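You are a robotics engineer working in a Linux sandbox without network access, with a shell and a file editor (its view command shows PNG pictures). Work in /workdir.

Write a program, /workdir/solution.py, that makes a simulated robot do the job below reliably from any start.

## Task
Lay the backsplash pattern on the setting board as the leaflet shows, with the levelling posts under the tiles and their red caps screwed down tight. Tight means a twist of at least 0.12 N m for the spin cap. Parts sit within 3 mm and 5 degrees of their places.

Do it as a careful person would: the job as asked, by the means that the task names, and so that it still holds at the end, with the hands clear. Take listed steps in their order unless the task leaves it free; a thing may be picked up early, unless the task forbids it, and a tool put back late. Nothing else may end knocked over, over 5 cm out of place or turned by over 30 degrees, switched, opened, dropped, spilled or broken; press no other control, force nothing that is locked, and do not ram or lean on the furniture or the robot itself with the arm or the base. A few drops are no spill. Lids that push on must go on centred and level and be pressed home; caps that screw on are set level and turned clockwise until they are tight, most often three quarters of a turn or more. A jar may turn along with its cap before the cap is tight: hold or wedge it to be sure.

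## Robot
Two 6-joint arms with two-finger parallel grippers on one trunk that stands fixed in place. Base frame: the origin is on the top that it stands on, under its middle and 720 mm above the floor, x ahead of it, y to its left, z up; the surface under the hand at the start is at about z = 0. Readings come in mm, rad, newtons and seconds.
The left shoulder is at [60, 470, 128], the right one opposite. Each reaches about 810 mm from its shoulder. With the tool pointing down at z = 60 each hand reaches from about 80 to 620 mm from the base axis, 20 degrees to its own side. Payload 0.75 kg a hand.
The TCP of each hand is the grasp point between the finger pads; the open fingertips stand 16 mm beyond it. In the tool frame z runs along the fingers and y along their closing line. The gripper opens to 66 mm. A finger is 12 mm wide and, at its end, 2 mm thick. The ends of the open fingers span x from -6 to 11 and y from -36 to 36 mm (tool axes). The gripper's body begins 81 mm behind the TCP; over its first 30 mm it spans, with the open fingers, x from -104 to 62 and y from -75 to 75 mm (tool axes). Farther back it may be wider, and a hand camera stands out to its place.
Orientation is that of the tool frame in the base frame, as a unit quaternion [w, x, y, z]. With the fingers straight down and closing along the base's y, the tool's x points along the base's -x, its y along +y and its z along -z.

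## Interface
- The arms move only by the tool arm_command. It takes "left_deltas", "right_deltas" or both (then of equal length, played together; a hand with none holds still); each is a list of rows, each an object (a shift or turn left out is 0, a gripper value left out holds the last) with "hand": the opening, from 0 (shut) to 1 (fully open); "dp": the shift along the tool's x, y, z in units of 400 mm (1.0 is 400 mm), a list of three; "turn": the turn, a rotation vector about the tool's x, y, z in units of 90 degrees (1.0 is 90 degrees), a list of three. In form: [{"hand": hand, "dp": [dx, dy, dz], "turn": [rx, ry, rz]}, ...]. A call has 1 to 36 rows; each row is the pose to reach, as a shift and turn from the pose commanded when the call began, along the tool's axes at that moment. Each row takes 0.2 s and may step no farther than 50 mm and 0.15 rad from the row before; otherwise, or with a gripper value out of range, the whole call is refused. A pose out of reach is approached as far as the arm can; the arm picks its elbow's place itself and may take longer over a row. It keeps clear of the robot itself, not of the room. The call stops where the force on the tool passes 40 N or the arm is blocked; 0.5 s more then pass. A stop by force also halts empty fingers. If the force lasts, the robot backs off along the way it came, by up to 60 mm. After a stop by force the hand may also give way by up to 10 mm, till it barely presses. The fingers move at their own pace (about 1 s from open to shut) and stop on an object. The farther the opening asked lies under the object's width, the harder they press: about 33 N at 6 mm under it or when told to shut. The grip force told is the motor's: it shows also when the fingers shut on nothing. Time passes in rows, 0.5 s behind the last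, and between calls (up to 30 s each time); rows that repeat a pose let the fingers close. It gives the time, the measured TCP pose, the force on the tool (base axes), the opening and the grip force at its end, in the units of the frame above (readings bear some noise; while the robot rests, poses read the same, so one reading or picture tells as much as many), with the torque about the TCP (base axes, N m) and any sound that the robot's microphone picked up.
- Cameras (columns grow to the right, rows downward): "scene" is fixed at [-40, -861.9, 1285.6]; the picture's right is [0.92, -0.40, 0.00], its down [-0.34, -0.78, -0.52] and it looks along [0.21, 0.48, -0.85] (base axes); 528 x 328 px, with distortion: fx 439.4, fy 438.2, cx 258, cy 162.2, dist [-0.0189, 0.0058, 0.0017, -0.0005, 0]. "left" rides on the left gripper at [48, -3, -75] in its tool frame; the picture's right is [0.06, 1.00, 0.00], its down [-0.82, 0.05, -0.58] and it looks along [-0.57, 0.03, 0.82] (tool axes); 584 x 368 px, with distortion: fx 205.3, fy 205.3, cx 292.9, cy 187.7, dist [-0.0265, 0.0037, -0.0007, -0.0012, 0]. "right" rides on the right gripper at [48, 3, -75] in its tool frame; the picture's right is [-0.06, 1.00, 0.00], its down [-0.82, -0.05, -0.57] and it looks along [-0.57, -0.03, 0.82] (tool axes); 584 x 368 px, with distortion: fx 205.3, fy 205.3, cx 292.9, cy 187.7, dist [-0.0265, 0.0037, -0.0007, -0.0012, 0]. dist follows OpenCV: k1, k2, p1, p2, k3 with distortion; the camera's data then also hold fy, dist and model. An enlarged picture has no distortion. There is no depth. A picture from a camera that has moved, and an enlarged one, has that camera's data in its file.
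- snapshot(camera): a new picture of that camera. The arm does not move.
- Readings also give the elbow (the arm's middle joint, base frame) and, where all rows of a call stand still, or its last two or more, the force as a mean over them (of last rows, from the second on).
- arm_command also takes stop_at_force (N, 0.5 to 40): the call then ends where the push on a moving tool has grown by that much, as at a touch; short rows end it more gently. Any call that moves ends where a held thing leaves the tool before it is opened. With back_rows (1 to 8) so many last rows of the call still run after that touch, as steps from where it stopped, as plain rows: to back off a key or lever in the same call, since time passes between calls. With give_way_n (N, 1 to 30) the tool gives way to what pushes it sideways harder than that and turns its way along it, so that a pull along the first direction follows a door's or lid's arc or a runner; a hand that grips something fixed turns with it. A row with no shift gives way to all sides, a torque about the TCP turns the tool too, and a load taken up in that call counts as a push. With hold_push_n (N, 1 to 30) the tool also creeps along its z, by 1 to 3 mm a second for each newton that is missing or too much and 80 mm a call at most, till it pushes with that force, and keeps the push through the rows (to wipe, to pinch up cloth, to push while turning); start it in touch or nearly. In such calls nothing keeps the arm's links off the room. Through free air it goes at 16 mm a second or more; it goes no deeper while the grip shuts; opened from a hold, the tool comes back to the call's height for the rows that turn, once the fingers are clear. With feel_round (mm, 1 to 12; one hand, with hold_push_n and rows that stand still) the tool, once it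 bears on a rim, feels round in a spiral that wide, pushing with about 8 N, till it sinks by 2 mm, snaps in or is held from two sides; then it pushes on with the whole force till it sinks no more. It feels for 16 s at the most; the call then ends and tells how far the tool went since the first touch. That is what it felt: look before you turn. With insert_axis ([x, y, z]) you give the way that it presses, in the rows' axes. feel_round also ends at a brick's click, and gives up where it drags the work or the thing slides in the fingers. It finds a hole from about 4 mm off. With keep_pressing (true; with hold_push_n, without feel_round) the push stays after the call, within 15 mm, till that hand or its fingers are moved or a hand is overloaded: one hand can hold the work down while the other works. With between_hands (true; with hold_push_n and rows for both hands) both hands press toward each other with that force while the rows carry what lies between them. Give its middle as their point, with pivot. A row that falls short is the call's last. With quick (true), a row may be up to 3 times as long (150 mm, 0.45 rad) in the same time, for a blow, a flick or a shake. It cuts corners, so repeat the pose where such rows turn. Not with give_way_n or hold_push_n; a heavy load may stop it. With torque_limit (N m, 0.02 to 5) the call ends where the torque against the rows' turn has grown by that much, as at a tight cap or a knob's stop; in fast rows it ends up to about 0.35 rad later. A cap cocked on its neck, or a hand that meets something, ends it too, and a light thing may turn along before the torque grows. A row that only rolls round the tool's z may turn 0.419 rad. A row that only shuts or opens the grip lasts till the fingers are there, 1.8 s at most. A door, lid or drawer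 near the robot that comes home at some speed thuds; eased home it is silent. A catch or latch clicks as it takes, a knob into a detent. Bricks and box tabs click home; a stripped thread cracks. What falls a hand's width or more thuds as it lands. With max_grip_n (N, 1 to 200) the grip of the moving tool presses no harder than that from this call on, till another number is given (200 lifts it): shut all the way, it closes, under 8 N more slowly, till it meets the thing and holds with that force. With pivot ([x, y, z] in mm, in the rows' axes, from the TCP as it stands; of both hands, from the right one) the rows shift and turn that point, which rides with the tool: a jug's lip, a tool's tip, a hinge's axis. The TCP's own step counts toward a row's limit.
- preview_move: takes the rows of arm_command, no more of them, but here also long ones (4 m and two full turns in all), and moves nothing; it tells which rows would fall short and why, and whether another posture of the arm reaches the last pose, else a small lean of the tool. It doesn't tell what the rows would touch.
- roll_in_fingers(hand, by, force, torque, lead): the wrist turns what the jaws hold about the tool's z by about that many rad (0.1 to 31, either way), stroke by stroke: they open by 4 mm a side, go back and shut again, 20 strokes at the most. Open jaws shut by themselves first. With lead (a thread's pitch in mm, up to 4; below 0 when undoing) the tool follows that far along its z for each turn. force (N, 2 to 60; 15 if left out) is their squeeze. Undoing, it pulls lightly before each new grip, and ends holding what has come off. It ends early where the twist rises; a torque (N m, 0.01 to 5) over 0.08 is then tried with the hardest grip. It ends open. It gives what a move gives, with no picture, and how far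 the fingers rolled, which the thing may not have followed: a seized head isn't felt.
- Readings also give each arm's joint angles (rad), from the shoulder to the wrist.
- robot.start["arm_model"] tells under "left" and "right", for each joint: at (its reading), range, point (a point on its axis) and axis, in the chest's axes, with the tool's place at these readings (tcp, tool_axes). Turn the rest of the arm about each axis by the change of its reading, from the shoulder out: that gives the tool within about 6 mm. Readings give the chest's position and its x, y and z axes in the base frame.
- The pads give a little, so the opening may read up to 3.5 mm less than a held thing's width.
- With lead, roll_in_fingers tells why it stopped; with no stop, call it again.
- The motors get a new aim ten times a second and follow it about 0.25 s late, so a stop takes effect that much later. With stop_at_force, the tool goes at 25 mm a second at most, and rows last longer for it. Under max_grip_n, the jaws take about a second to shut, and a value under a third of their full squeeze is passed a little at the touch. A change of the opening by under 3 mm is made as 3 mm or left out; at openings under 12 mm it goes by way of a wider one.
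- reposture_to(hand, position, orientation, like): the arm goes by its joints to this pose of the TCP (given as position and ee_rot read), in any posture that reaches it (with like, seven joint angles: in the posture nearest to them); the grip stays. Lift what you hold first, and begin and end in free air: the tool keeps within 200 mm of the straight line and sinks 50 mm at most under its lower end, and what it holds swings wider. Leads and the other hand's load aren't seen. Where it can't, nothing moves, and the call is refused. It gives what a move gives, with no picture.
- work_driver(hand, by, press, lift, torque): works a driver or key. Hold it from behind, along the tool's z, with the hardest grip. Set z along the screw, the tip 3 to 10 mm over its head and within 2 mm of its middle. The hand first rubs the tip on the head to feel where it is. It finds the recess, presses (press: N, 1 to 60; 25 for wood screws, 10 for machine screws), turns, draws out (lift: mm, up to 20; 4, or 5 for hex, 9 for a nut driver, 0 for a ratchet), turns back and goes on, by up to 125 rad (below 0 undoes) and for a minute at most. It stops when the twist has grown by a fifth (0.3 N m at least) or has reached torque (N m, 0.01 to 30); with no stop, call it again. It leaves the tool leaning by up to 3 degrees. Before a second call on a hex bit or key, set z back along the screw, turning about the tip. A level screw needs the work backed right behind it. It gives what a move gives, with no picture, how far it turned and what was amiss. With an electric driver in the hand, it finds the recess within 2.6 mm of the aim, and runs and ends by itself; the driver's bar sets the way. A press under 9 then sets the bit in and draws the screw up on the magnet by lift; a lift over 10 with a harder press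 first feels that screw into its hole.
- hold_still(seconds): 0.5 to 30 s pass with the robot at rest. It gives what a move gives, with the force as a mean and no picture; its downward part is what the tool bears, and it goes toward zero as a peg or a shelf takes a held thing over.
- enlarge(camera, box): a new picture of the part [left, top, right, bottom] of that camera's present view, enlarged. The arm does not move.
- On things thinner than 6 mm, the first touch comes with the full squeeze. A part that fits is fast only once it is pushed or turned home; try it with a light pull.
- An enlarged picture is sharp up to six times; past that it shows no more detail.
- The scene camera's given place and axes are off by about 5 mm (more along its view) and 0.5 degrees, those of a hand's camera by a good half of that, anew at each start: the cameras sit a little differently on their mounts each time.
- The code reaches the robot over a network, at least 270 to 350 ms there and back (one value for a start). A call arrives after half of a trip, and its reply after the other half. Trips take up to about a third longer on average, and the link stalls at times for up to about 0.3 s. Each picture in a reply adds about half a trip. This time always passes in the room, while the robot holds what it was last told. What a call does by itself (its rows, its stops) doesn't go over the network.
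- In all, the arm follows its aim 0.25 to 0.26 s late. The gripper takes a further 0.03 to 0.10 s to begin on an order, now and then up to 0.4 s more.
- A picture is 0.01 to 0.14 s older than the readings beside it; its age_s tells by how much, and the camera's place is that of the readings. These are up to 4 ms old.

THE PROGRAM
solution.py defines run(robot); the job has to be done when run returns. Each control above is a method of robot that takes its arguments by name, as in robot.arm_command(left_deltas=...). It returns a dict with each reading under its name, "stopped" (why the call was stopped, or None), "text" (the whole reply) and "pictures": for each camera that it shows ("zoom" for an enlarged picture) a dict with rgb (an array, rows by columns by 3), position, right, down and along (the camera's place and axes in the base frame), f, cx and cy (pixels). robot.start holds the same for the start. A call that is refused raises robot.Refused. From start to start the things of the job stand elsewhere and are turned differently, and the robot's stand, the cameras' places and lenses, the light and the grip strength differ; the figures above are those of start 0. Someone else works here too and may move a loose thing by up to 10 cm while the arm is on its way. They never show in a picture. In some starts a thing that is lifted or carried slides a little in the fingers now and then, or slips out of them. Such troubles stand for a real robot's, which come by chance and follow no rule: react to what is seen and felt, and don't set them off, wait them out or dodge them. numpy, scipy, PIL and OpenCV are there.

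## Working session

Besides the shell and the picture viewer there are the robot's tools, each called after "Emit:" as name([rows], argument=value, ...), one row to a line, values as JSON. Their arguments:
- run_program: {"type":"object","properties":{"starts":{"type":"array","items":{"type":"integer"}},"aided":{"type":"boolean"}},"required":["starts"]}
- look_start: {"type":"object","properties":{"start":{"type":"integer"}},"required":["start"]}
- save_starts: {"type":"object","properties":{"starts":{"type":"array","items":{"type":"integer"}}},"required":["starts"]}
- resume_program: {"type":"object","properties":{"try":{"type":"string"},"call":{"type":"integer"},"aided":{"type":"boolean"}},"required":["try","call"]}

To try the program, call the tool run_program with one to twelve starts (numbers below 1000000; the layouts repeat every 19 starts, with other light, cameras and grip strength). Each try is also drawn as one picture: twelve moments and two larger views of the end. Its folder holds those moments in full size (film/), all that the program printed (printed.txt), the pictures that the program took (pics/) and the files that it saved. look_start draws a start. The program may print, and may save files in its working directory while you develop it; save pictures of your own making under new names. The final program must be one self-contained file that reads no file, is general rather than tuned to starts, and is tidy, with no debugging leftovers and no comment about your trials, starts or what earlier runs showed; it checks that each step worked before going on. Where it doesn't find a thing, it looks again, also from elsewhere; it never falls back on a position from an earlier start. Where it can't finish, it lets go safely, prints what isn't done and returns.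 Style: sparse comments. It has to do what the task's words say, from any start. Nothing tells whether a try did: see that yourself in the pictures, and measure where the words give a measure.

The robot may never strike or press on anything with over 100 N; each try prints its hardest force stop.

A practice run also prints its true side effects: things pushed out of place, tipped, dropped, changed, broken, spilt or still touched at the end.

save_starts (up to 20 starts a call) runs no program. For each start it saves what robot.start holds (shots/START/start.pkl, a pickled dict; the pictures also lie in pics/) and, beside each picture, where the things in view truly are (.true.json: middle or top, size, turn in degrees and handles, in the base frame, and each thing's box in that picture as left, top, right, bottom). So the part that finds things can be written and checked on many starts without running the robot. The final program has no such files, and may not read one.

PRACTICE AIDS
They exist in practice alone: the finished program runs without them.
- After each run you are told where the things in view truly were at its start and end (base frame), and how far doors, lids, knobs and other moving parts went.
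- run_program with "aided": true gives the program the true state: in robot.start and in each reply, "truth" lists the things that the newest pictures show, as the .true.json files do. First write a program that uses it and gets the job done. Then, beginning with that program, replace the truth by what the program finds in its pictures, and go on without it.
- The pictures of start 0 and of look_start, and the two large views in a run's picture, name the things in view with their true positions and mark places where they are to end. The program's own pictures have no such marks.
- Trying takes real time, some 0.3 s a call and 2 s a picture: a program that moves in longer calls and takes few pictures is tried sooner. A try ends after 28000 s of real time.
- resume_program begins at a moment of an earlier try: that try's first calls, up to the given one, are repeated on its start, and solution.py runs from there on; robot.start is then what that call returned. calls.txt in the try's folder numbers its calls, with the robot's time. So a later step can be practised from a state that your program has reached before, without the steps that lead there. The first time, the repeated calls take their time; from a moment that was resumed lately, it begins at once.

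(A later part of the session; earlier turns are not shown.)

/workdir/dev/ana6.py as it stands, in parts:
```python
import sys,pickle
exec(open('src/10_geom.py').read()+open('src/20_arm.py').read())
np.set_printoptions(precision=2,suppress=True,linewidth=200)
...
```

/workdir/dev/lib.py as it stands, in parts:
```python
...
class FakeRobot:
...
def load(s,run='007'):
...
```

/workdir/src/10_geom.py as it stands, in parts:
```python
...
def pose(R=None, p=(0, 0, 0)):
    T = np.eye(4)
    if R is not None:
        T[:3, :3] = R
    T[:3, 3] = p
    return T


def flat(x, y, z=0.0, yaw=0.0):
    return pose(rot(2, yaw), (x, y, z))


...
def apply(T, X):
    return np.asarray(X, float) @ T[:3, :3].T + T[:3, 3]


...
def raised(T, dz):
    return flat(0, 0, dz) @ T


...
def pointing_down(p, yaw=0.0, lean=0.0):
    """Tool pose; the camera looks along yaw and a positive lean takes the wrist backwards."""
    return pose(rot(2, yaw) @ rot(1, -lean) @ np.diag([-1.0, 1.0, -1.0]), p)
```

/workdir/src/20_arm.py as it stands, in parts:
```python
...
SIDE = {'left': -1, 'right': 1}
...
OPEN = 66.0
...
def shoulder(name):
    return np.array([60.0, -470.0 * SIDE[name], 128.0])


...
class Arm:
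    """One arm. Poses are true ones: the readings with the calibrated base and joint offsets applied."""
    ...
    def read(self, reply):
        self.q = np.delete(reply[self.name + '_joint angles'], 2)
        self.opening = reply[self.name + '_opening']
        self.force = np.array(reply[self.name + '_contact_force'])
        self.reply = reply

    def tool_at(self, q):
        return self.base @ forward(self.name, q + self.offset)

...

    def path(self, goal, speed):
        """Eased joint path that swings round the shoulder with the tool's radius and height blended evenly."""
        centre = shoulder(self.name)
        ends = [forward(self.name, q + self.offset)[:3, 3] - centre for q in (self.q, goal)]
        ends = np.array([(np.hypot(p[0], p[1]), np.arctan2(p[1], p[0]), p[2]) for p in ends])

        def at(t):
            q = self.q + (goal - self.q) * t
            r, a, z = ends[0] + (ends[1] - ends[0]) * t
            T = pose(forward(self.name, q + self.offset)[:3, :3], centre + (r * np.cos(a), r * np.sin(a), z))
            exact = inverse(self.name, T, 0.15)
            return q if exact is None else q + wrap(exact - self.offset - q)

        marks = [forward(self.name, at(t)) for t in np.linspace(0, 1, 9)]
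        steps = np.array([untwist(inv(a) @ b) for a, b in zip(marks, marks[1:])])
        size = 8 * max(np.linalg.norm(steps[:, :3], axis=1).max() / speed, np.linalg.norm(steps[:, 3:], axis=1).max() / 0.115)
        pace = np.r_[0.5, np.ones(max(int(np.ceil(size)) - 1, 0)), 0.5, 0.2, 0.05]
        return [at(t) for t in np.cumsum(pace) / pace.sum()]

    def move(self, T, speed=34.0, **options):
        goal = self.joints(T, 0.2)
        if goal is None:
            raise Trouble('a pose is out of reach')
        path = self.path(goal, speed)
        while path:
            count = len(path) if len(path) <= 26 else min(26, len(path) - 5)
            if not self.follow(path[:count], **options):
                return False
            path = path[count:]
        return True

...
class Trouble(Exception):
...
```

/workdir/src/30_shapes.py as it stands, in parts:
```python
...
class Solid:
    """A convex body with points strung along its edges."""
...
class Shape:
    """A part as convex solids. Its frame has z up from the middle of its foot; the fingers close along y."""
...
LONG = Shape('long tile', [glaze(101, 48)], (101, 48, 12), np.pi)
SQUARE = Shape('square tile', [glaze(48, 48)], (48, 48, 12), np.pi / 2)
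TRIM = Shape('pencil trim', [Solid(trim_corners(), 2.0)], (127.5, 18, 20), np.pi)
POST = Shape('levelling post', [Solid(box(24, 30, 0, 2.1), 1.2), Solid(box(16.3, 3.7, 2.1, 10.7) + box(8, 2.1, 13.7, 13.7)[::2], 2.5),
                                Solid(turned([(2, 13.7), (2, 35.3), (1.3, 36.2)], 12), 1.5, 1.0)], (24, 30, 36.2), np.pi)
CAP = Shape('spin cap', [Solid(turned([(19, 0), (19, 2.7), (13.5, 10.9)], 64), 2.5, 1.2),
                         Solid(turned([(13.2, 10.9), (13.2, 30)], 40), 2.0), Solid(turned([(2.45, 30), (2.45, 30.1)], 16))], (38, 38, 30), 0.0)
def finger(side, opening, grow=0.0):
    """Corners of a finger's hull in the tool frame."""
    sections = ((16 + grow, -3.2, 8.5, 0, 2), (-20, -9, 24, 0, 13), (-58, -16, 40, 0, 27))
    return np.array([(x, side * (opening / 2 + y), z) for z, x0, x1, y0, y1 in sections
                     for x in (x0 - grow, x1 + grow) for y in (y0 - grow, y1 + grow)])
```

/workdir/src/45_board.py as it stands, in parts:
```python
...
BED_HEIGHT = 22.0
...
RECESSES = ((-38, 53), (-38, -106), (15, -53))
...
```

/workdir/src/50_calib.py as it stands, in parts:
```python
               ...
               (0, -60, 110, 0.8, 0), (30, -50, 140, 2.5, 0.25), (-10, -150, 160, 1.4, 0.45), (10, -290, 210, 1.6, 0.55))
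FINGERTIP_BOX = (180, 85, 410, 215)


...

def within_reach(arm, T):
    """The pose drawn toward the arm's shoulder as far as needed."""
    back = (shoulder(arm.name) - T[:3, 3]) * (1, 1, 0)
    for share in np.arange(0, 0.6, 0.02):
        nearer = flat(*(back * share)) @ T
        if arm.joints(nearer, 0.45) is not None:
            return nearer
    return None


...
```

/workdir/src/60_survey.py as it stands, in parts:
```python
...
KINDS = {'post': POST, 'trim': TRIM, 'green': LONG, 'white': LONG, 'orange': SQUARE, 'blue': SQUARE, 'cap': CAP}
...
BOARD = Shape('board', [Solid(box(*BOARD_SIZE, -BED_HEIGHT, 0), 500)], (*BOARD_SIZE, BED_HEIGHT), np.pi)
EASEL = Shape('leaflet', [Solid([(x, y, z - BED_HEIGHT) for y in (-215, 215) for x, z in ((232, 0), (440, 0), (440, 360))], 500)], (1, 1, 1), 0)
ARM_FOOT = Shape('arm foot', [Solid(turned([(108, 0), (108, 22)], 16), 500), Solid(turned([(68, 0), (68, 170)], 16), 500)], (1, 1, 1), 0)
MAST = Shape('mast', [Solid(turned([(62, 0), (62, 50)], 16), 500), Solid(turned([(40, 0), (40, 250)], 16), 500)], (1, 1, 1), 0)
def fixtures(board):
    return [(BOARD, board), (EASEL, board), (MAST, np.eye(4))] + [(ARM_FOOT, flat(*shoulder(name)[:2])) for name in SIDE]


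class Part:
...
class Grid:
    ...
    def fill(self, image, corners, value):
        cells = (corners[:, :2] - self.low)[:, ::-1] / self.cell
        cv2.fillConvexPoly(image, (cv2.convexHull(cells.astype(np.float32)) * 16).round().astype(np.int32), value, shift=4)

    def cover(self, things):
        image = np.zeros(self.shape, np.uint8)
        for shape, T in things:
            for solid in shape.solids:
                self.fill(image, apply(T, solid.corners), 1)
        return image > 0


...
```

```bash
cd /workdir && sed -n '1,46p' runs/008_start8/out.txt | cut -c1-190 | sed 's/  */ /g'
```

```text
 [2.86 1.72 1.85] want [ 0. 3.02 -11.38 -3.62 -2.03 0. ] q [0. 0. 0. 0. 0. 0.] lag [ 2.38 10.89 -1.27 -2.58 -0.12 5.12]
 [ 0.41 -0.14 2.32] want [ 0. -5.14 0. -1.96 0. 0. ] q [ 0.56 8.18 -12.12 -3.07 -0.73 -3.73] lag [ 0.63 11.71 -8.15 -4.02 -4.31 6.29]
0 arrive [ 1.57 1.4 -0.19] settled True 2 [-0.3 -0.16 -0.36] [-0.01 0.07 -0.55] down [ 1.28 0.53 -0.92]
 [-1.36 0.6 -2.12] want [ 4.17 3.5 3.04 0. -1.8 0. ] q [0. 0. 0. 0. 0. 0.] lag [-2.8 11. 5.5 -2.5 -3. 3. ]
 [-0.7 -0.36 2.08] want [ 0. -7.48 3.04 1.35 0. 0. ] q [ 3. 11. 0. 0. -2. 2.] lag [ 2.8 11. 8.54 -1.25 -3. -0.5 ]
 [-0.01 -0.72 -0.24] want [ 0. 0. 3.01 -2.52 -1.76 0. ] q [5. 5. 0. 0. 0. 2.] lag [ -0.6 -11. 10.04 4.5 -3.5 -0.25]
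 [ 0.62 -0.02 -0.92] want [ 0. 0. 3.65 -2.62 -7.46 5.95] q [5. 2. 2. 0. 2. 0.] lag [-0.3 -2.5 5.5 -5.02 -7. 1.88]
 [0.62 0.51 0.16] want [ 0. 0. 0. 0. -4. 0.] q [ 5. 2. 6. -2. -2. 2.] lag [-0.15 -1.25 5.5 -2.5 -3. 3. ]
 [ 1.38 -0.89 0.22] want [-4.84 0. 0. 0. -2.17 0. ] q [ 9. 2. 6. -2. -4. 5.] lag [-4.07 -0.63 2.75 -1.25 -3. -1.5 ]
 [ 1.38 -0.89 0.22] want [-4.84 0. 0. 0. -2.17 0. ] q [ 9. 2. 6. -2. -4. 5.] lag [-7.64 -0.31 1.37 -0.62 -5.17 -0.75]
 [ 0.87 -0.34 0.22] want [ 0. 0. 0. -4.52 -1.53 0. ] q [ 7. 2. 6. -2. -4. 5.] lag [-2.8 -0.16 0.69 -0.31 -6.67 -0.38]
 [-0.71 0.21 0.1 ] want [ 0. 0. -3.01 3.63 6.05 0. ] q [ 7. 2. 6. -10. -7. 9.] lag [-1.4 -0.08 0.34 -2.5 -3. -4.19]
1 arrive [-1.36 0.6 -2.12] settled False 9 [-0.53 0.43 0.12] [ 0.05 0.48 -0.11] down [ 0.72 -0.36 -2.35]
 [-2.17 0.55 -0.08] want [ 0. -3.63 6.11 9.97 -2.26 0. ] q [0. 0. 0. 0. 0. 0.] lag [-2.87 9.05 5.89 -1.39 -2.82 -2.49]
 [0.81 1.91 2.13] want [ 3.68 4.11 -13.93 -4.92 8.96 5.78] q [ -0.81 -7.8 20.12 8.02 -11.26 -2.3 ] lag [ -0.62 -14.15 6.77 2.59 -2.56 1.05]
 [-0.89 -0.34 -0.08] want [ 0. -4.95 8.2 2.06 -6.28 0. ] q [ 3.22 1.31 -2.08 0.17 4.01 4.16] lag [ 2.52 7.74 -3.02 -1.56 2.16 2.35]
 [-0.79 -0.51 0.97] want [ 0. -4.59 4.03 0. 0. 0. ] q [ 3.51 0.96 2.07 0.43 -1.84 3.49] lag [ 0.96 -15.59 3.82 4.3 -2.99 1.84]
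 [0.19 0.25 3.37] want [ 0. -4.59 -4.24 0. 4.8 0. ] q [ 3.78 0.92 10.4 0.66 -7.07 3.83] lag [ 0.21 -17.06 5.5 1.92 3.74 0.58]
 [-0.33 -0.69 0.27] want [ 0. -3.6 4.85 -1.27 -2.57 0. ] q [ 3.42 -0.03 1.26 3.01 0.31 3.42] lag [ 0.47 -12.92 -4.36 -1.38 2.86 0.7 ]
 [-0.92 -1.07 0.79] want [ 0. -3.42 2.77 0. 3.69 0. ] q [ 3.57 -0.21 3.34 1.81 -5.95 3.72] lag [ 0.08 -12.74 7.56 -3.21 -2.87 0.05]
 [ 0.56 -0.33 1.17] want [-3.74 0. -4.01 5.71 4.69 0. ] q [ 6.59 -2.36 8.08 -2.6 -4.32 7.41] lag [ -2.98 -12.59 4.81 2.81 3.5 -3.66]
 [ 1.84 -0.78 0.62] want [-3.46 0. 0. -1.27 -3.58 -8.86] q [ 6.32 -2.44 6.34 4.35 0.89 12.3 ] lag [-6.27 -6.21 -7.76 3.26 3.29 -6.72]
2 arrive [-1.97 0.49 -0.88] settled False 9 [ 1.81 -0.81 0.51] [ 0.11 -0.21 0.33] down [0.73 0.03 0.79]
 [ 1.51 -0.27 1.3 ] want [-3.34 -3.1 0. -1.44 -2.31 0. ] q [0. 0. 0. 0. 0. 0.] lag [ 2.8 11. 5.5 2.5 -3. 3. ]
 [-1.44 1.47 -0.22] want [ 5.66 0. 0. -1.4 -2.22 0. ] q [-9. -4. 0. 0. 0. -7.] lag [ -2.8 -11. 2.75 -4.5 -5.31 8.5 ]
 [ 0.38 -0.79 -0.83] want [-3.33 0. 2.8 3.11 -2.54 6.33] q [ 0. -5. 0. -5. -4. -10.] lag [ 2.8 -4.5 1.38 -2.5 -3. 7.25]
 [ 0.2 -0.5 -0.66] want [ 0. 0. 0. -2.14 1.97 5.9 ] q [ -3. -5. 0. 0. -4. -10.] lag [-2.8 -2.25 8.3 2.5 -5.54 9.33]
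 [-0.93 0.1 -0.76] want [0. 0. 0. 5.2 1.31 0. ] q [ -5. -5. 0. -3. -4. -10.] lag [ 0.6 -1.13 4.15 -2.5 4.97 10.83]
 [0.48 0.2 0.06] want [ 0. 0. 0. -2.14 -1.83 0. ] q [ -5. -5. 2. 4. -4. -12.] lag [ 0.3 -0.56 0.08 2.5 6.47 7.41]
3 arrive [ 1.51 -0.27 1.3 ] settled True 6 [-0.29 -0.22 0.12] [-0.22 -0.14 -0.27] down [-1.36 0.29 0.06]
 [-0.19 -1.23 0.25] want [ 0. -6.16 8.39 -3.34 -6.22 0. ] q [0. 0. 0. 0. 0. 0.] lag [ 2.44 11.52 2.62 -5.26 -1.22 6.01]
 [0.11 0.56 1.79] want [ 0. 0. -6.18 1.44 6.53 0. ] q [ 0.02 -6.12 14.58 -4.83 -12.74 -5.07] lag [ 1.2 -11.37 3.04 -3.43 -2.48 8.08]
 [ 1.84 -0.2 0.32] want [ 0. 0. 0. -8.13 -5.12 0. ] q [-0.13 -7.1 10.95 5.09 -4.75 -5.99] lag [ 0.75 -4.7 -9.33 -0.35 4.53 4.96]
 [-0.05 -0.9 -0.05] want [ 0. 0. 0. -2.82 3.64 7.51] q [ -0.35 -7.79 10.66 0.26 -13.02 -12.54] lag [ 0.59 -1.67 -4.38 -3.52 -2.21 9.03]
 [0.19 0.94 0.96] want [ 0. 0. -3.35 2.39 0. 7.76] q [ 0.14 -8.07 14.6 -6.06 -10.88 -11.97] lag [-0.19 -0.55 -6.12 -4.2 3.66 4.98]
 [0.59 1.07 0.72] want [ 0. 0. -5.07 1.21 1.42 0. ] q [-0.3 -7.86 13.46 -3.89 -7.45 -7.71] lag [ 0.34 -0.48 -6.84 2.72 -1.61 4.73]
 [ 0.85 1.56 -0.31] want [ 0. 0. 0. 1.8 -8.73 0. ] q [-0.58 -8.54 10.88 -3.83 -0.87 -8.07] lag [ 0.46 0.43 -7.25 4.44 3.65 2.73]
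 [-0.2 -1.02 -0.57] want [ 0. 0. 0. -2.63 4.59 0. ] q [ -0.33 -9.03 10.7 0.04 -13.89 -9.01] lag [-0.02 0.71 -3.46 2.07 -1.33 2.3 ]
4 arrive [-1.01 -1.15 -0.35] settled True 8 [ 0.26 0.17 -0.62] [-0.17 0.05 -0.2 ] down [0.65 0.85 0.29]
 [-0.11 -1.28 -0.19] want [ 0. -6.22 12.1 -2.91 -5.29 0. ] q [0. 0. 0. 0. 0. 0.] lag [ 2.47 11. 5.5 -2.5 -3. -3. ]
 [-0.19 0.11 3.1 ] want [ 0. -6.2 0. 0. 0. 5.98] q [ 0. 0. 11. -4. -5. -2.] lag [ 1.23 -17.22 5.5 -2.5 -3. 0.5 ]
 [-0.45 0.83 3.89] want [ 0. 0. -13.02 4.09 10.56 0. ] q [ 0. -4. 21. -7. -12. 7.] lag [ 0.62 -11. -7.25 1.75 5.5 3. ]
 [-0.23 1.17 -0.81] want [ 0. 0. 2.71 4.09 -6.98 0. ] q [ 0. -6. 9. -7. 2. 7.] lag [ 0.31 -3.5 -5.5 6.59 3. 1.5 ]
 [-0.27 -0.02 1.29] want [ 0. 0. -3.99 0. 4.74 0. ] q [ 0. -6. 16. -4. -10. 7.] lag [ 0.15 -1.75 5.5 2.5 -3. 0.75]
5 arrive [-0.11 -1.28 -0.19] settled True 5 [ 0.6 -1.29 1.3 ] [-0.04 0.07 0.08] down [1.61 0.33 1.53]
 [ 1.09 -0.77 -2.11] want [ 0. 3.51 0. -6.88 0. 0. ] q [0. 0. 0. 0. 0. 0.] lag [-4.85 10.21 4.6 1.97 -0.39 -2.79]
```

```bash
cd /workdir
python3 - <<'E'
s=open('src/20_arm.py').read()
s=s.replace('''    def path(self, goal, speed):''','''    def path(self, start, goal, speed):''')
s=s.replace("for q in (self.q, goal)]","for q in (start, goal)]").replace("q = self.q + (goal - self.q) * t","q = start + (goal - start) * t")
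s=s.replace("path = self.path(goal, speed)","path = self.path(self.q, goal, speed)")
open('src/20_arm.py','w').write(s)
E
cat > src/70_plan.py <<'E'

# ---------------------------------------------------------------- planning

FINGERTIPS = np.array([2.7, 0.0, 16.0])
LEANS = (0.0, 0.12, -0.12, 0.24, -0.24, 0.36, -0.36, 0.48, 0.6)
HOVER = 46.0
# Ways to take a part: turn of the closing line, width there, height of the fingertips, opening.
HOLDS = {LONG: ((0.0, 48.0, 6.0, 61.0),), SQUARE: ((0.0, 48.0, 6.0, 61.0),), TRIM: ((0.0, 18.0, 6.0, 32.0),),
         CAP: ((0.0, 26.4, 16.0, 42.0),), POST: ((0.0, 3.7, 4.5, 20.0), (np.pi / 2, 16.3, 7.2, 30.0))}


def hand_points(opening):
    """Points of the fingers and of the gripper's body, in the tool frame."""
    fingers = []
    for side in (-1, 1):
        tip, middle, root = finger(side, opening).reshape(3, 4, 3)
        for ring in np.r_[np.linspace(tip, middle, 10), np.linspace(middle, root, 5)]:
            fingers += [np.linspace(ring[0], ring[2], 5), np.linspace(ring[1], ring[3], 5)]
    body = [(x, y, z) for x in np.linspace(-104, 62, 9) for y in np.linspace(-75, 75, 7) for z in (-81, -111)]
    camera = [(x, y, z) for x, z in ((30, -82), (68, -58), (82, -80)) for y in (-25, 0, 25)]
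    return np.concatenate(fingers), np.array(body + camera, float)


class Terrain(Grid):
    """Heights of all that stands on the table."""

    def __init__(self, board, things):
        super().__init__((-200, -950), (950, 950), 2.0)
        solids = [apply(T, solid.corners) for shape, T in things if shape is not EASEL for solid in shape.solids]
        height = np.zeros(self.shape, np.float32)
        for corners in sorted(solids, key=lambda corners: corners[:, 2].max()):
            self.fill(height, corners, float(corners[:, 2].max()))
        depth = (self.xy - board[:2, 3]) @ board[:2, 0] - EASEL_FRONT
        height = np.where(self.cover([(EASEL, board)]), 10 + EASEL_SLOPE * depth, height).astype(np.float32)
        self.grown = {margin: cv2.dilate(height, cv2.getStructuringElement(cv2.MORPH_ELLIPSE, (margin + 1,) * 2)) for margin in (2, 8, 16)}

    def room(self, points, margin):
        """Least height of the points over whatever lies within margin mm of them."""
        i, j = np.clip(np.round((points[:, :2] - self.low) / self.cell).astype(int), 0, np.array(self.shape) - 1).T
        return (points[:, 2] - self.grown[margin][i, j]).min()


class Grasp:
    """An arm's way to hold a part that lies at a pose; tool is the hand's pose in the part's frame."""

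    def __init__(self, arm, shape, hold, lean, pose, cost):
        self.arm, self.shape, self.lean, self.pose, self.cost = arm, shape, lean, pose, cost
        turn, self.width, height, self.opening = hold
        self.tool = pointing_down((0, 0, height + 3 * abs(lean)), turn, lean) @ flat(*-FINGERTIPS)


def grasps(arms, shape, T, terrain, leans=LEANS, laying=False):
    """The cheapest grasp of a part at T for each arm, hold and lean that can be reached and leaves room."""
    period = shape.period or np.pi / 6
    found = {}
    for index, hold in enumerate(HOLDS[shape]):
        fingers, body = hand_points(hold[1] + 4 if laying else hold[3])
        for arm in arms:
            if np.linalg.norm(T[:2, 3] - shoulder(arm.name)[:2]) > 600 + 230 * max(leans):
                continue
            for lean in leans:
                for turn in np.arange(0, 2 * np.pi - 0.01, period):
                    grasp = Grasp(arm, shape, hold, lean, T @ flat(0, 0, 0, turn), index + 12 * lean ** 2 + 2 * abs(lean))
                    tool = grasp.pose @ grasp.tool
                    low, high = arm.joints(tool), arm.joints(raised(tool, HOVER), 0.35)
                    if low is None or high is None or terrain.room(apply(tool, body), 16) < 12:
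                        continue
                    tips = apply(tool, fingers)
                    if terrain.room(tips, 2) < 0.4:
                        continue
                    grasp.cost += 1.5 * (not laying and terrain.room(tips, 8) < 0.4)
                    grasp.cost += 4 * max(0.85 - high[2], 0) + 0.08 * low[5] ** 2 + 2 * max(abs(low[5]) - 2.6, 0)
                    key = (arm.name, index, lean)
                    if key not in found or grasp.cost < found[key].cost:
                        found[key] = grasp
    return found


def best_pair(takes, gives):
    pairs = [(takes[key].cost + gives[key].cost, takes[key], gives[key]) for key in takes if key in gives]
    return min(pairs, key=lambda pair: pair[0], default=(np.inf, None, None))


def best_relay(arms, shape, takes, gives, terrain):
    """Cost and first leg of the best way to put a part down on a free spot and take it up anew."""
    if not takes or not gives:
        return np.inf, None, None
    ends = [shoulder(min(found.values(), key=lambda grasp: grasp.cost).arm.name)[:2] for found in (takes, gives)]
    spots = np.dstack(np.meshgrid(np.arange(110, 560, 12), np.arange(-420, 421, 12))).reshape(-1, 2)
    spots = spots[np.argsort(np.max([np.abs(np.linalg.norm(spots - end, axis=1) - 400) for end in ends], axis=0))]
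    half = shape.size[:2] / 2
    footprint = np.dstack(np.meshgrid(np.linspace(-half[0], half[0], 13), np.linspace(-half[1], half[1], 6), [1.0])).reshape(-1, 3)
    best, tried = (np.inf, None, None), 0
    for spot in spots:
        if terrain.room(np.array([[*spot, 1.0]]), 16) < 0:
            continue
        for yaw in np.arange(0, shape.period or 0.1, np.pi / 12):
            T = flat(*spot, 0, yaw)
            if terrain.room(apply(T, footprint), 8) > 0:
                there = grasps(arms, shape, T, terrain, LEANS[:7])
                cost, take, give = best_pair(takes, there)
                cost += best_pair(there, gives)[0] + 1.0 * (terrain.room(apply(T, footprint), 16) < 0)
                best, tried = min(best, (cost, take, give), key=lambda pair: pair[0]), tried + 1
        if tried > (120 if best[1] else 1200):
            break
    return best


def route(arm, goal, terrain, load=None):
    """Poses that lead the hand to the goal clear of the terrain; load holds the points of what it carries."""
    fingers, body = hand_points(OPEN if load is None else arm.opening)
    low = fingers if load is None else np.r_[fingers, load]

    def room(T):
        return min(terrain.room(apply(T, low), 8), terrain.room(apply(T, body), 16) - 6)

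    def drawn(T, height, share):
        T = flat(*((shoulder(arm.name) - T[:3, 3]) * (share, share, 0))) @ raised(T, max(height - T[2, 3], 0))
        return within_reach(arm, T, 0.3)

    start = arm.tool
    enough = min(10.0, room(start) - 2, room(goal) - 2)
    for height, share in [(0, 0)] + [(height, share) for share in (0, 0.15, 0.3) for height in (85, 105, 130, 170, 230)]:
        stops = [start, drawn(start, height, share), drawn(goal, height, share), goal]
        if any(T is None for T in stops):
            continue
        stops = [T for T, after in zip(stops[1:3], (start, goal)) if np.linalg.norm(T[:3, 3] - after[:3, 3]) > 3] + [goal]
        joints = [arm.q] + [arm.joints(T, 0.2) for T in stops]
        if all(room(arm.tool_at(q)) >= enough for a, b in zip(joints, joints[1:]) for q in arm.path(a, b, 10.0)):
            return stops
    raise Trouble('no free way for the %s hand' % arm.name)
E
python3 - <<'E'
s=open('/workdir/src/50_calib.py').read()
s=s.replace("def within_reach(arm, T):","def within_reach(arm, T, bend=0.45):").replace("arm.joints(nearer, 0.45)","arm.joints(nearer, bend)").replace("np.arange(0, 0.6, 0.02)","np.arange(0, 0.6, 0.01)")
s=s.replace("FINGERTIP_BOX = (180, 85, 410, 215)\n","")
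open('/workdir/src/50_calib.py','w').write(s)
s=open('/workdir/src/60_survey.py').read()
i=s.index("EASEL = Shape"); j=s.index("ARM_FOOT")
s=s[:i]+'''EASEL_FRONT, EASEL_SLOPE = 230.0, 1.85
EASEL = Shape('leaflet', [Solid([(EASEL_FRONT + x, y, z - BED_HEIGHT) for y in (-215, 215)
                                 for x, z in ((0, 0), (205, 0), (205, 205 * EASEL_SLOPE))], 500)], (1, 1, 1), 0)
'''+s[j:]
open('/workdir/src/60_survey.py','w').write(s)
E
cat > src/75_pattern.py <<'E'

# The leaflet's steps: kind of part and its place on the board.
PATTERN = ([('post', x, y) for x, y in RECESSES]
           + [('trim', 79.5, 66.25), ('trim', 79.5, -66.25)]
           + [('green', 41.5, 79.5), ('orange', 41.5, 0.0), ('white', 41.5, -79.5)]
           + [('blue', -11.5, 106.0), ('white', -11.5, 26.5), ('green', -11.5, -79.5)]
           + [('white', -64.5, 79.5), ('green', -64.5, -26.5), ('orange', -64.5, -106.0)]
           + [('cap', x, y) for x, y in RECESSES])
SEAT_HEIGHT = {'post': -3.0, 'cap': 12.0}


def seat(kind, x, y):
    """A part's final pose in the board's frame."""
    return flat(x, y, SEAT_HEIGHT.get(kind, 0.0), np.pi / 2)
E
cat > /tmp/t15.py <<'E'
exec(open('/workdir/dev/lib.py').read())
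st=pickle.load(open('/workdir/shots/0/start.pkl','rb')); arms=[Arm(FakeRobot(st),n) for n in SIDE]
for s in map(int,sys.argv[1:]):
    B,P=pickle.load(open(f'/workdir/dev/worlds/world{s}.pkl','rb')); loose=[Part(*p) for p in P if p[0]!='post' or p[2]>.3]; laid=[]; o=[]; t0=time.time()
    for kind,x,y in PATTERN:
        sh=KINDS[kind]; tgt=B@seat(kind,x,y)
        if kind=='cap': tgt=raised(tgt,22)
        ter=lambda skip:Terrain(B,fixtures(B)+[(p.shape,p.pose) for p in loose if p is not skip]+[(p.shape,p.pose) for p in laid if p.kind in('post','cap') and skip is not None or p.kind=='cap'])
        gives=grasps(arms,sh,tgt,ter(1),(0.,) if kind=='cap' else LEANS[:7],True); best=[]
        for p in [p for p in loose if p.kind==kind]:
            T=ter(p); takes=grasps(arms,sh,p.pose,T); c=best_pair(takes,gives); best.append((c[0],c,p,takes,T))
        c0,c,p,takes,T=min(best,key=lambda b:b[0]); tag='%s %s%.1f/%.1f'%(kind[:2],c[1].arm.name[0],c[1].lean,c0) if c[1] else kind[:2]+' none'
        if c0>5:
            r=best_relay(arms,sh,takes,gives,T); tag+=' R%.1f'%r[0]+(str(r[2].pose[:2,3].astype(int)) if r[1] else '[takes %d gives %d]'%(len(takes),len(gives)))
        o.append(tag); loose.remove(p); laid.append(Part(kind,B@seat(kind,x,y)))
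    print(s,B[:2,3].round(),'%.0fs'%(time.time()-t0),' | '.join(o))
E
export OMP_NUM_THREADS=1; python3 /tmp/t15.py 0 1 2 3 4 5 > /tmp/a.txt & python3 /tmp/t15.py 7 9 11 13 14 18 > /tmp/b.txt; wait; cat /tmp/a.txt /tmp/b.txt
```

```text
0 [345. -98.] 9s po r0.0/0.0 | po r0.0/0.1 | po r0.2/6.6 R6.0[134   0] | tr l0.4/5.1 R1.0[134  12] | tr none Rinf[takes 0 gives 7] | gr r0.0/0.4 | or none R0.1[134   0] | wh r0.0/0.1 | bl r0.0/0.6 | wh r0.0/0.2 | gr none R0.1[134 -12] | wh l0.0/0.1 | gr l0.4/5.2 R0.1[134   0] | or none R0.1[134   0] | ca r0.0/0.0 | ca r0.0/0.0 | ca none R1.2[134 -36]
1 [334.  -6.] 13s po l0.0/0.5 | po r0.0/0.2 | po none Rinf[takes 1 gives 20] | tr l0.0/0.1 | tr r0.0/0.0 | gr l0.0/0.1 | or l0.1/1.0 | wh r0.0/0.1 | bl r0.4/5.0 | wh l0.0/0.2 | gr r0.0/0.1 | wh r0.1/1.4 | gr l0.0/0.2 | or none R0.1[134   0] | ca l0.0/0.0 | ca r0.0/0.0 | ca r0.0/0.0
2 [ 340. -100.] 7s po l0.1/0.9 | po r0.2/2.4 | po none R0.4[122  60] | tr r0.0/1.0 | tr none R0.3[146  72] | gr r0.0/0.2 | or r0.4/4.8 | wh r0.0/0.1 | bl r0.0/0.1 | wh r0.0/0.1 | gr r0.0/0.1 | wh none Rinf[takes 0 gives 14] | gr l0.4/5.5 R0.2[134   0] | or none R0.1[134   0] | ca r0.0/0.0 | ca r0.0/0.0 | ca none R3.5[134 -72]
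3 [341. -54.] 8s po r0.0/0.0 | po none R0.1[194   0] | po none R0.2[194   0] | tr l0.1/1.7 | tr none Rinf[takes 0 gives 7] | gr l0.0/0.3 | or l0.2/3.6 | wh r0.0/0.1 | bl r0.1/1.7 | wh r0.0/0.1 | gr r0.0/0.0 | wh l0.0/0.1 | gr r-0.2/2.4 | or none R0.1[134   0] | ca r0.0/0.0 | ca r0.0/0.0 | ca none R0.0[134   0]
4 [ 334. -100.] 5s po r0.0/0.5 | po r-0.1/3.4 | po none R5.0[134 -12] | tr r0.1/0.9 | tr none R0.1[134   0] | gr r0.0/0.1 | or r0.2/3.1 | wh r0.0/0.1 | bl r0.0/0.1 | wh r0.0/0.2 | gr none R0.0[134   0] | wh l-0.2/3.7 | gr l0.4/5.1 R0.1[134   0] | or none R0.1[134   0] | ca r0.0/0.0 | ca r0.0/0.0 | ca r0.0/0.1
5 [340. -97.] 10s po l0.1/1.0 | po r-0.4/5.1 R5.1[ 446 -372] | po none R2.0[134   0] | tr r0.1/1.0 | tr none R1.0[170 -12] | gr r0.0/0.3 | or none R0.1[134   0] | wh r0.0/0.1 | bl r-0.1/2.3 | wh r0.0/0.0 | gr r0.0/0.7 | wh l0.0/0.2 | gr l0.4/5.3 R0.1[134   0] | or none R0.1[134   0] | ca r0.0/0.0 | ca r0.0/0.1 | ca none R0.0[134   0]
7 [288. -52.] 4s po r0.1/0.8 | po r-0.4/4.7 | po l-0.2/4.5 | tr l0.0/0.2 | tr r0.0/0.2 | gr l0.0/0.0 | or l0.1/1.6 | wh r0.0/0.0 | bl r0.1/0.9 | wh r0.0/0.2 | gr r0.0/0.1 | wh none Rinf[takes 0 gives 12] | gr l0.1/0.9 | or none R0.2[122 -72] | ca r0.0/0.0 | ca none R4.9[ 374 -276] | ca none Rinf[takes 0 gives 1]
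9 [336.  98.] 6s po l0.4/5.5 R5.4[158  84] | po r0.0/0.1 | po r0.1/1.8 | tr l0.0/0.1 | tr r0.2/3.6 | gr l0.0/0.1 | or l0.0/0.0 | wh l0.0/0.3 | bl l0.0/0.1 | wh none R0.2[134   0] | gr l0.0/0.1 | wh none R0.1[134   0] | gr r0.1/1.3 | or l0.0/0.1 | ca l0.0/0.0 | ca r0.0/0.0 | ca none R5.1[134  84]
11 [339.  -4.] 2s po l-0.1/1.0 | po r-0.2/2.6 | po l0.2/2.7 | tr l0.0/0.0 | tr r0.0/0.1 | gr l0.0/0.2 | or l0.1/1.0 | wh r0.0/0.1 | bl r0.4/5.2 R0.0[134   0] | wh l0.0/0.2 | gr r0.0/0.2 | wh none Rinf[takes 0 gives 10] | gr l0.0/0.2 | or r0.2/3.2 | ca l0.0/0.0 | ca r0.0/0.0 | ca r0.0/0.1
13 [348.   4.] 7s po l0.0/0.1 | po r0.0/0.1 | po l0.2/2.8 | tr l0.1/1.1 | tr r0.0/0.2 | gr l0.0/0.1 | or l0.1/0.9 | wh r0.0/0.0 | bl r-0.4/5.9 R0.9[134 -12] | wh l0.0/0.0 | gr r0.0/0.2 | wh r-0.1/2.6 | gr l0.0/0.1 | or none R0.1[134   0] | ca l0.0/0.0 | ca none R4.8[ 398 -276] | ca none R5.0[ 398 -276]
14 [339.   0.] 5s po r0.1/1.0 | po r0.0/0.5 | po r0.4/5.5 R5.5[ 410 -276] | tr l0.0/0.1 | tr r-0.2/3.0 | gr l0.0/0.0 | or l-0.1/1.3 | wh r0.0/0.1 | bl l0.0/0.2 | wh l0.0/0.1 | gr r0.0/0.2 | wh r-0.1/2.3 | gr l0.0/0.1 | or none R2.4[134 -12] | ca l0.0/0.0 | ca r0.0/0.0 | ca none R2.3[ 398 -276]
18 [338.   5.] 12s po l0.0/0.0 | po r0.0/0.2 | po l-0.2/5.4 R4.9[134   0] | tr l0.0/0.1 | tr r0.0/0.1 | gr l0.0/0.2 | or l0.0/0.7 | wh r0.0/0.1 | bl none Rinf[takes 1 gives 9] | wh l0.0/0.1 | gr r0.0/0.1 | wh r0.1/2.1 | gr l-0.2/3.0 | or none R0.1[134   0] | ca l0.0/0.0 | ca r0.0/0.0 | ca r0.0/0.0
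```

```bash
cd /workdir; ls; ls src dev runs | head -120; wc -l src/*.py
```

```text
dev
pics
runs
shots
solution.py
src
start0
dev:
ana1.py
ana2.py
ana3.py
ana4.py
ana5.py
ana6.py
base.py
calib007.pkl
draw.py
ik0.py
kin0.py
lib.py
mk.sh
mont.py
p2.py
p3.py
p4.py
p5.py
p6.py
p7.py
rec.py
recal.py
vis0.py
worlds

runs:
002_start0
003_start0
004_start11
004_start16
004_start6
005_start6
006_start6
007_start0
007_start1
007_start11
007_start13
007_start14
007_start18
007_start2
007_start3
007_start4
007_start5
007_start7
007_start9
008_start6
008_start8

src:
10_geom.py
20_arm.py
30_shapes.py
40_view.py
45_board.py
50_calib.py
55_parts.py
60_survey.py
70_plan.py
75_pattern.py
   69 src/10_geom.py
  189 src/20_arm.py
   92 src/30_shapes.py
  158 src/40_view.py
   95 src/45_board.py
   56 src/50_calib.py
   43 src/55_parts.py
  169 src/60_survey.py
  131 src/70_plan.py
   14 src/75_pattern.py
 1016 total
```

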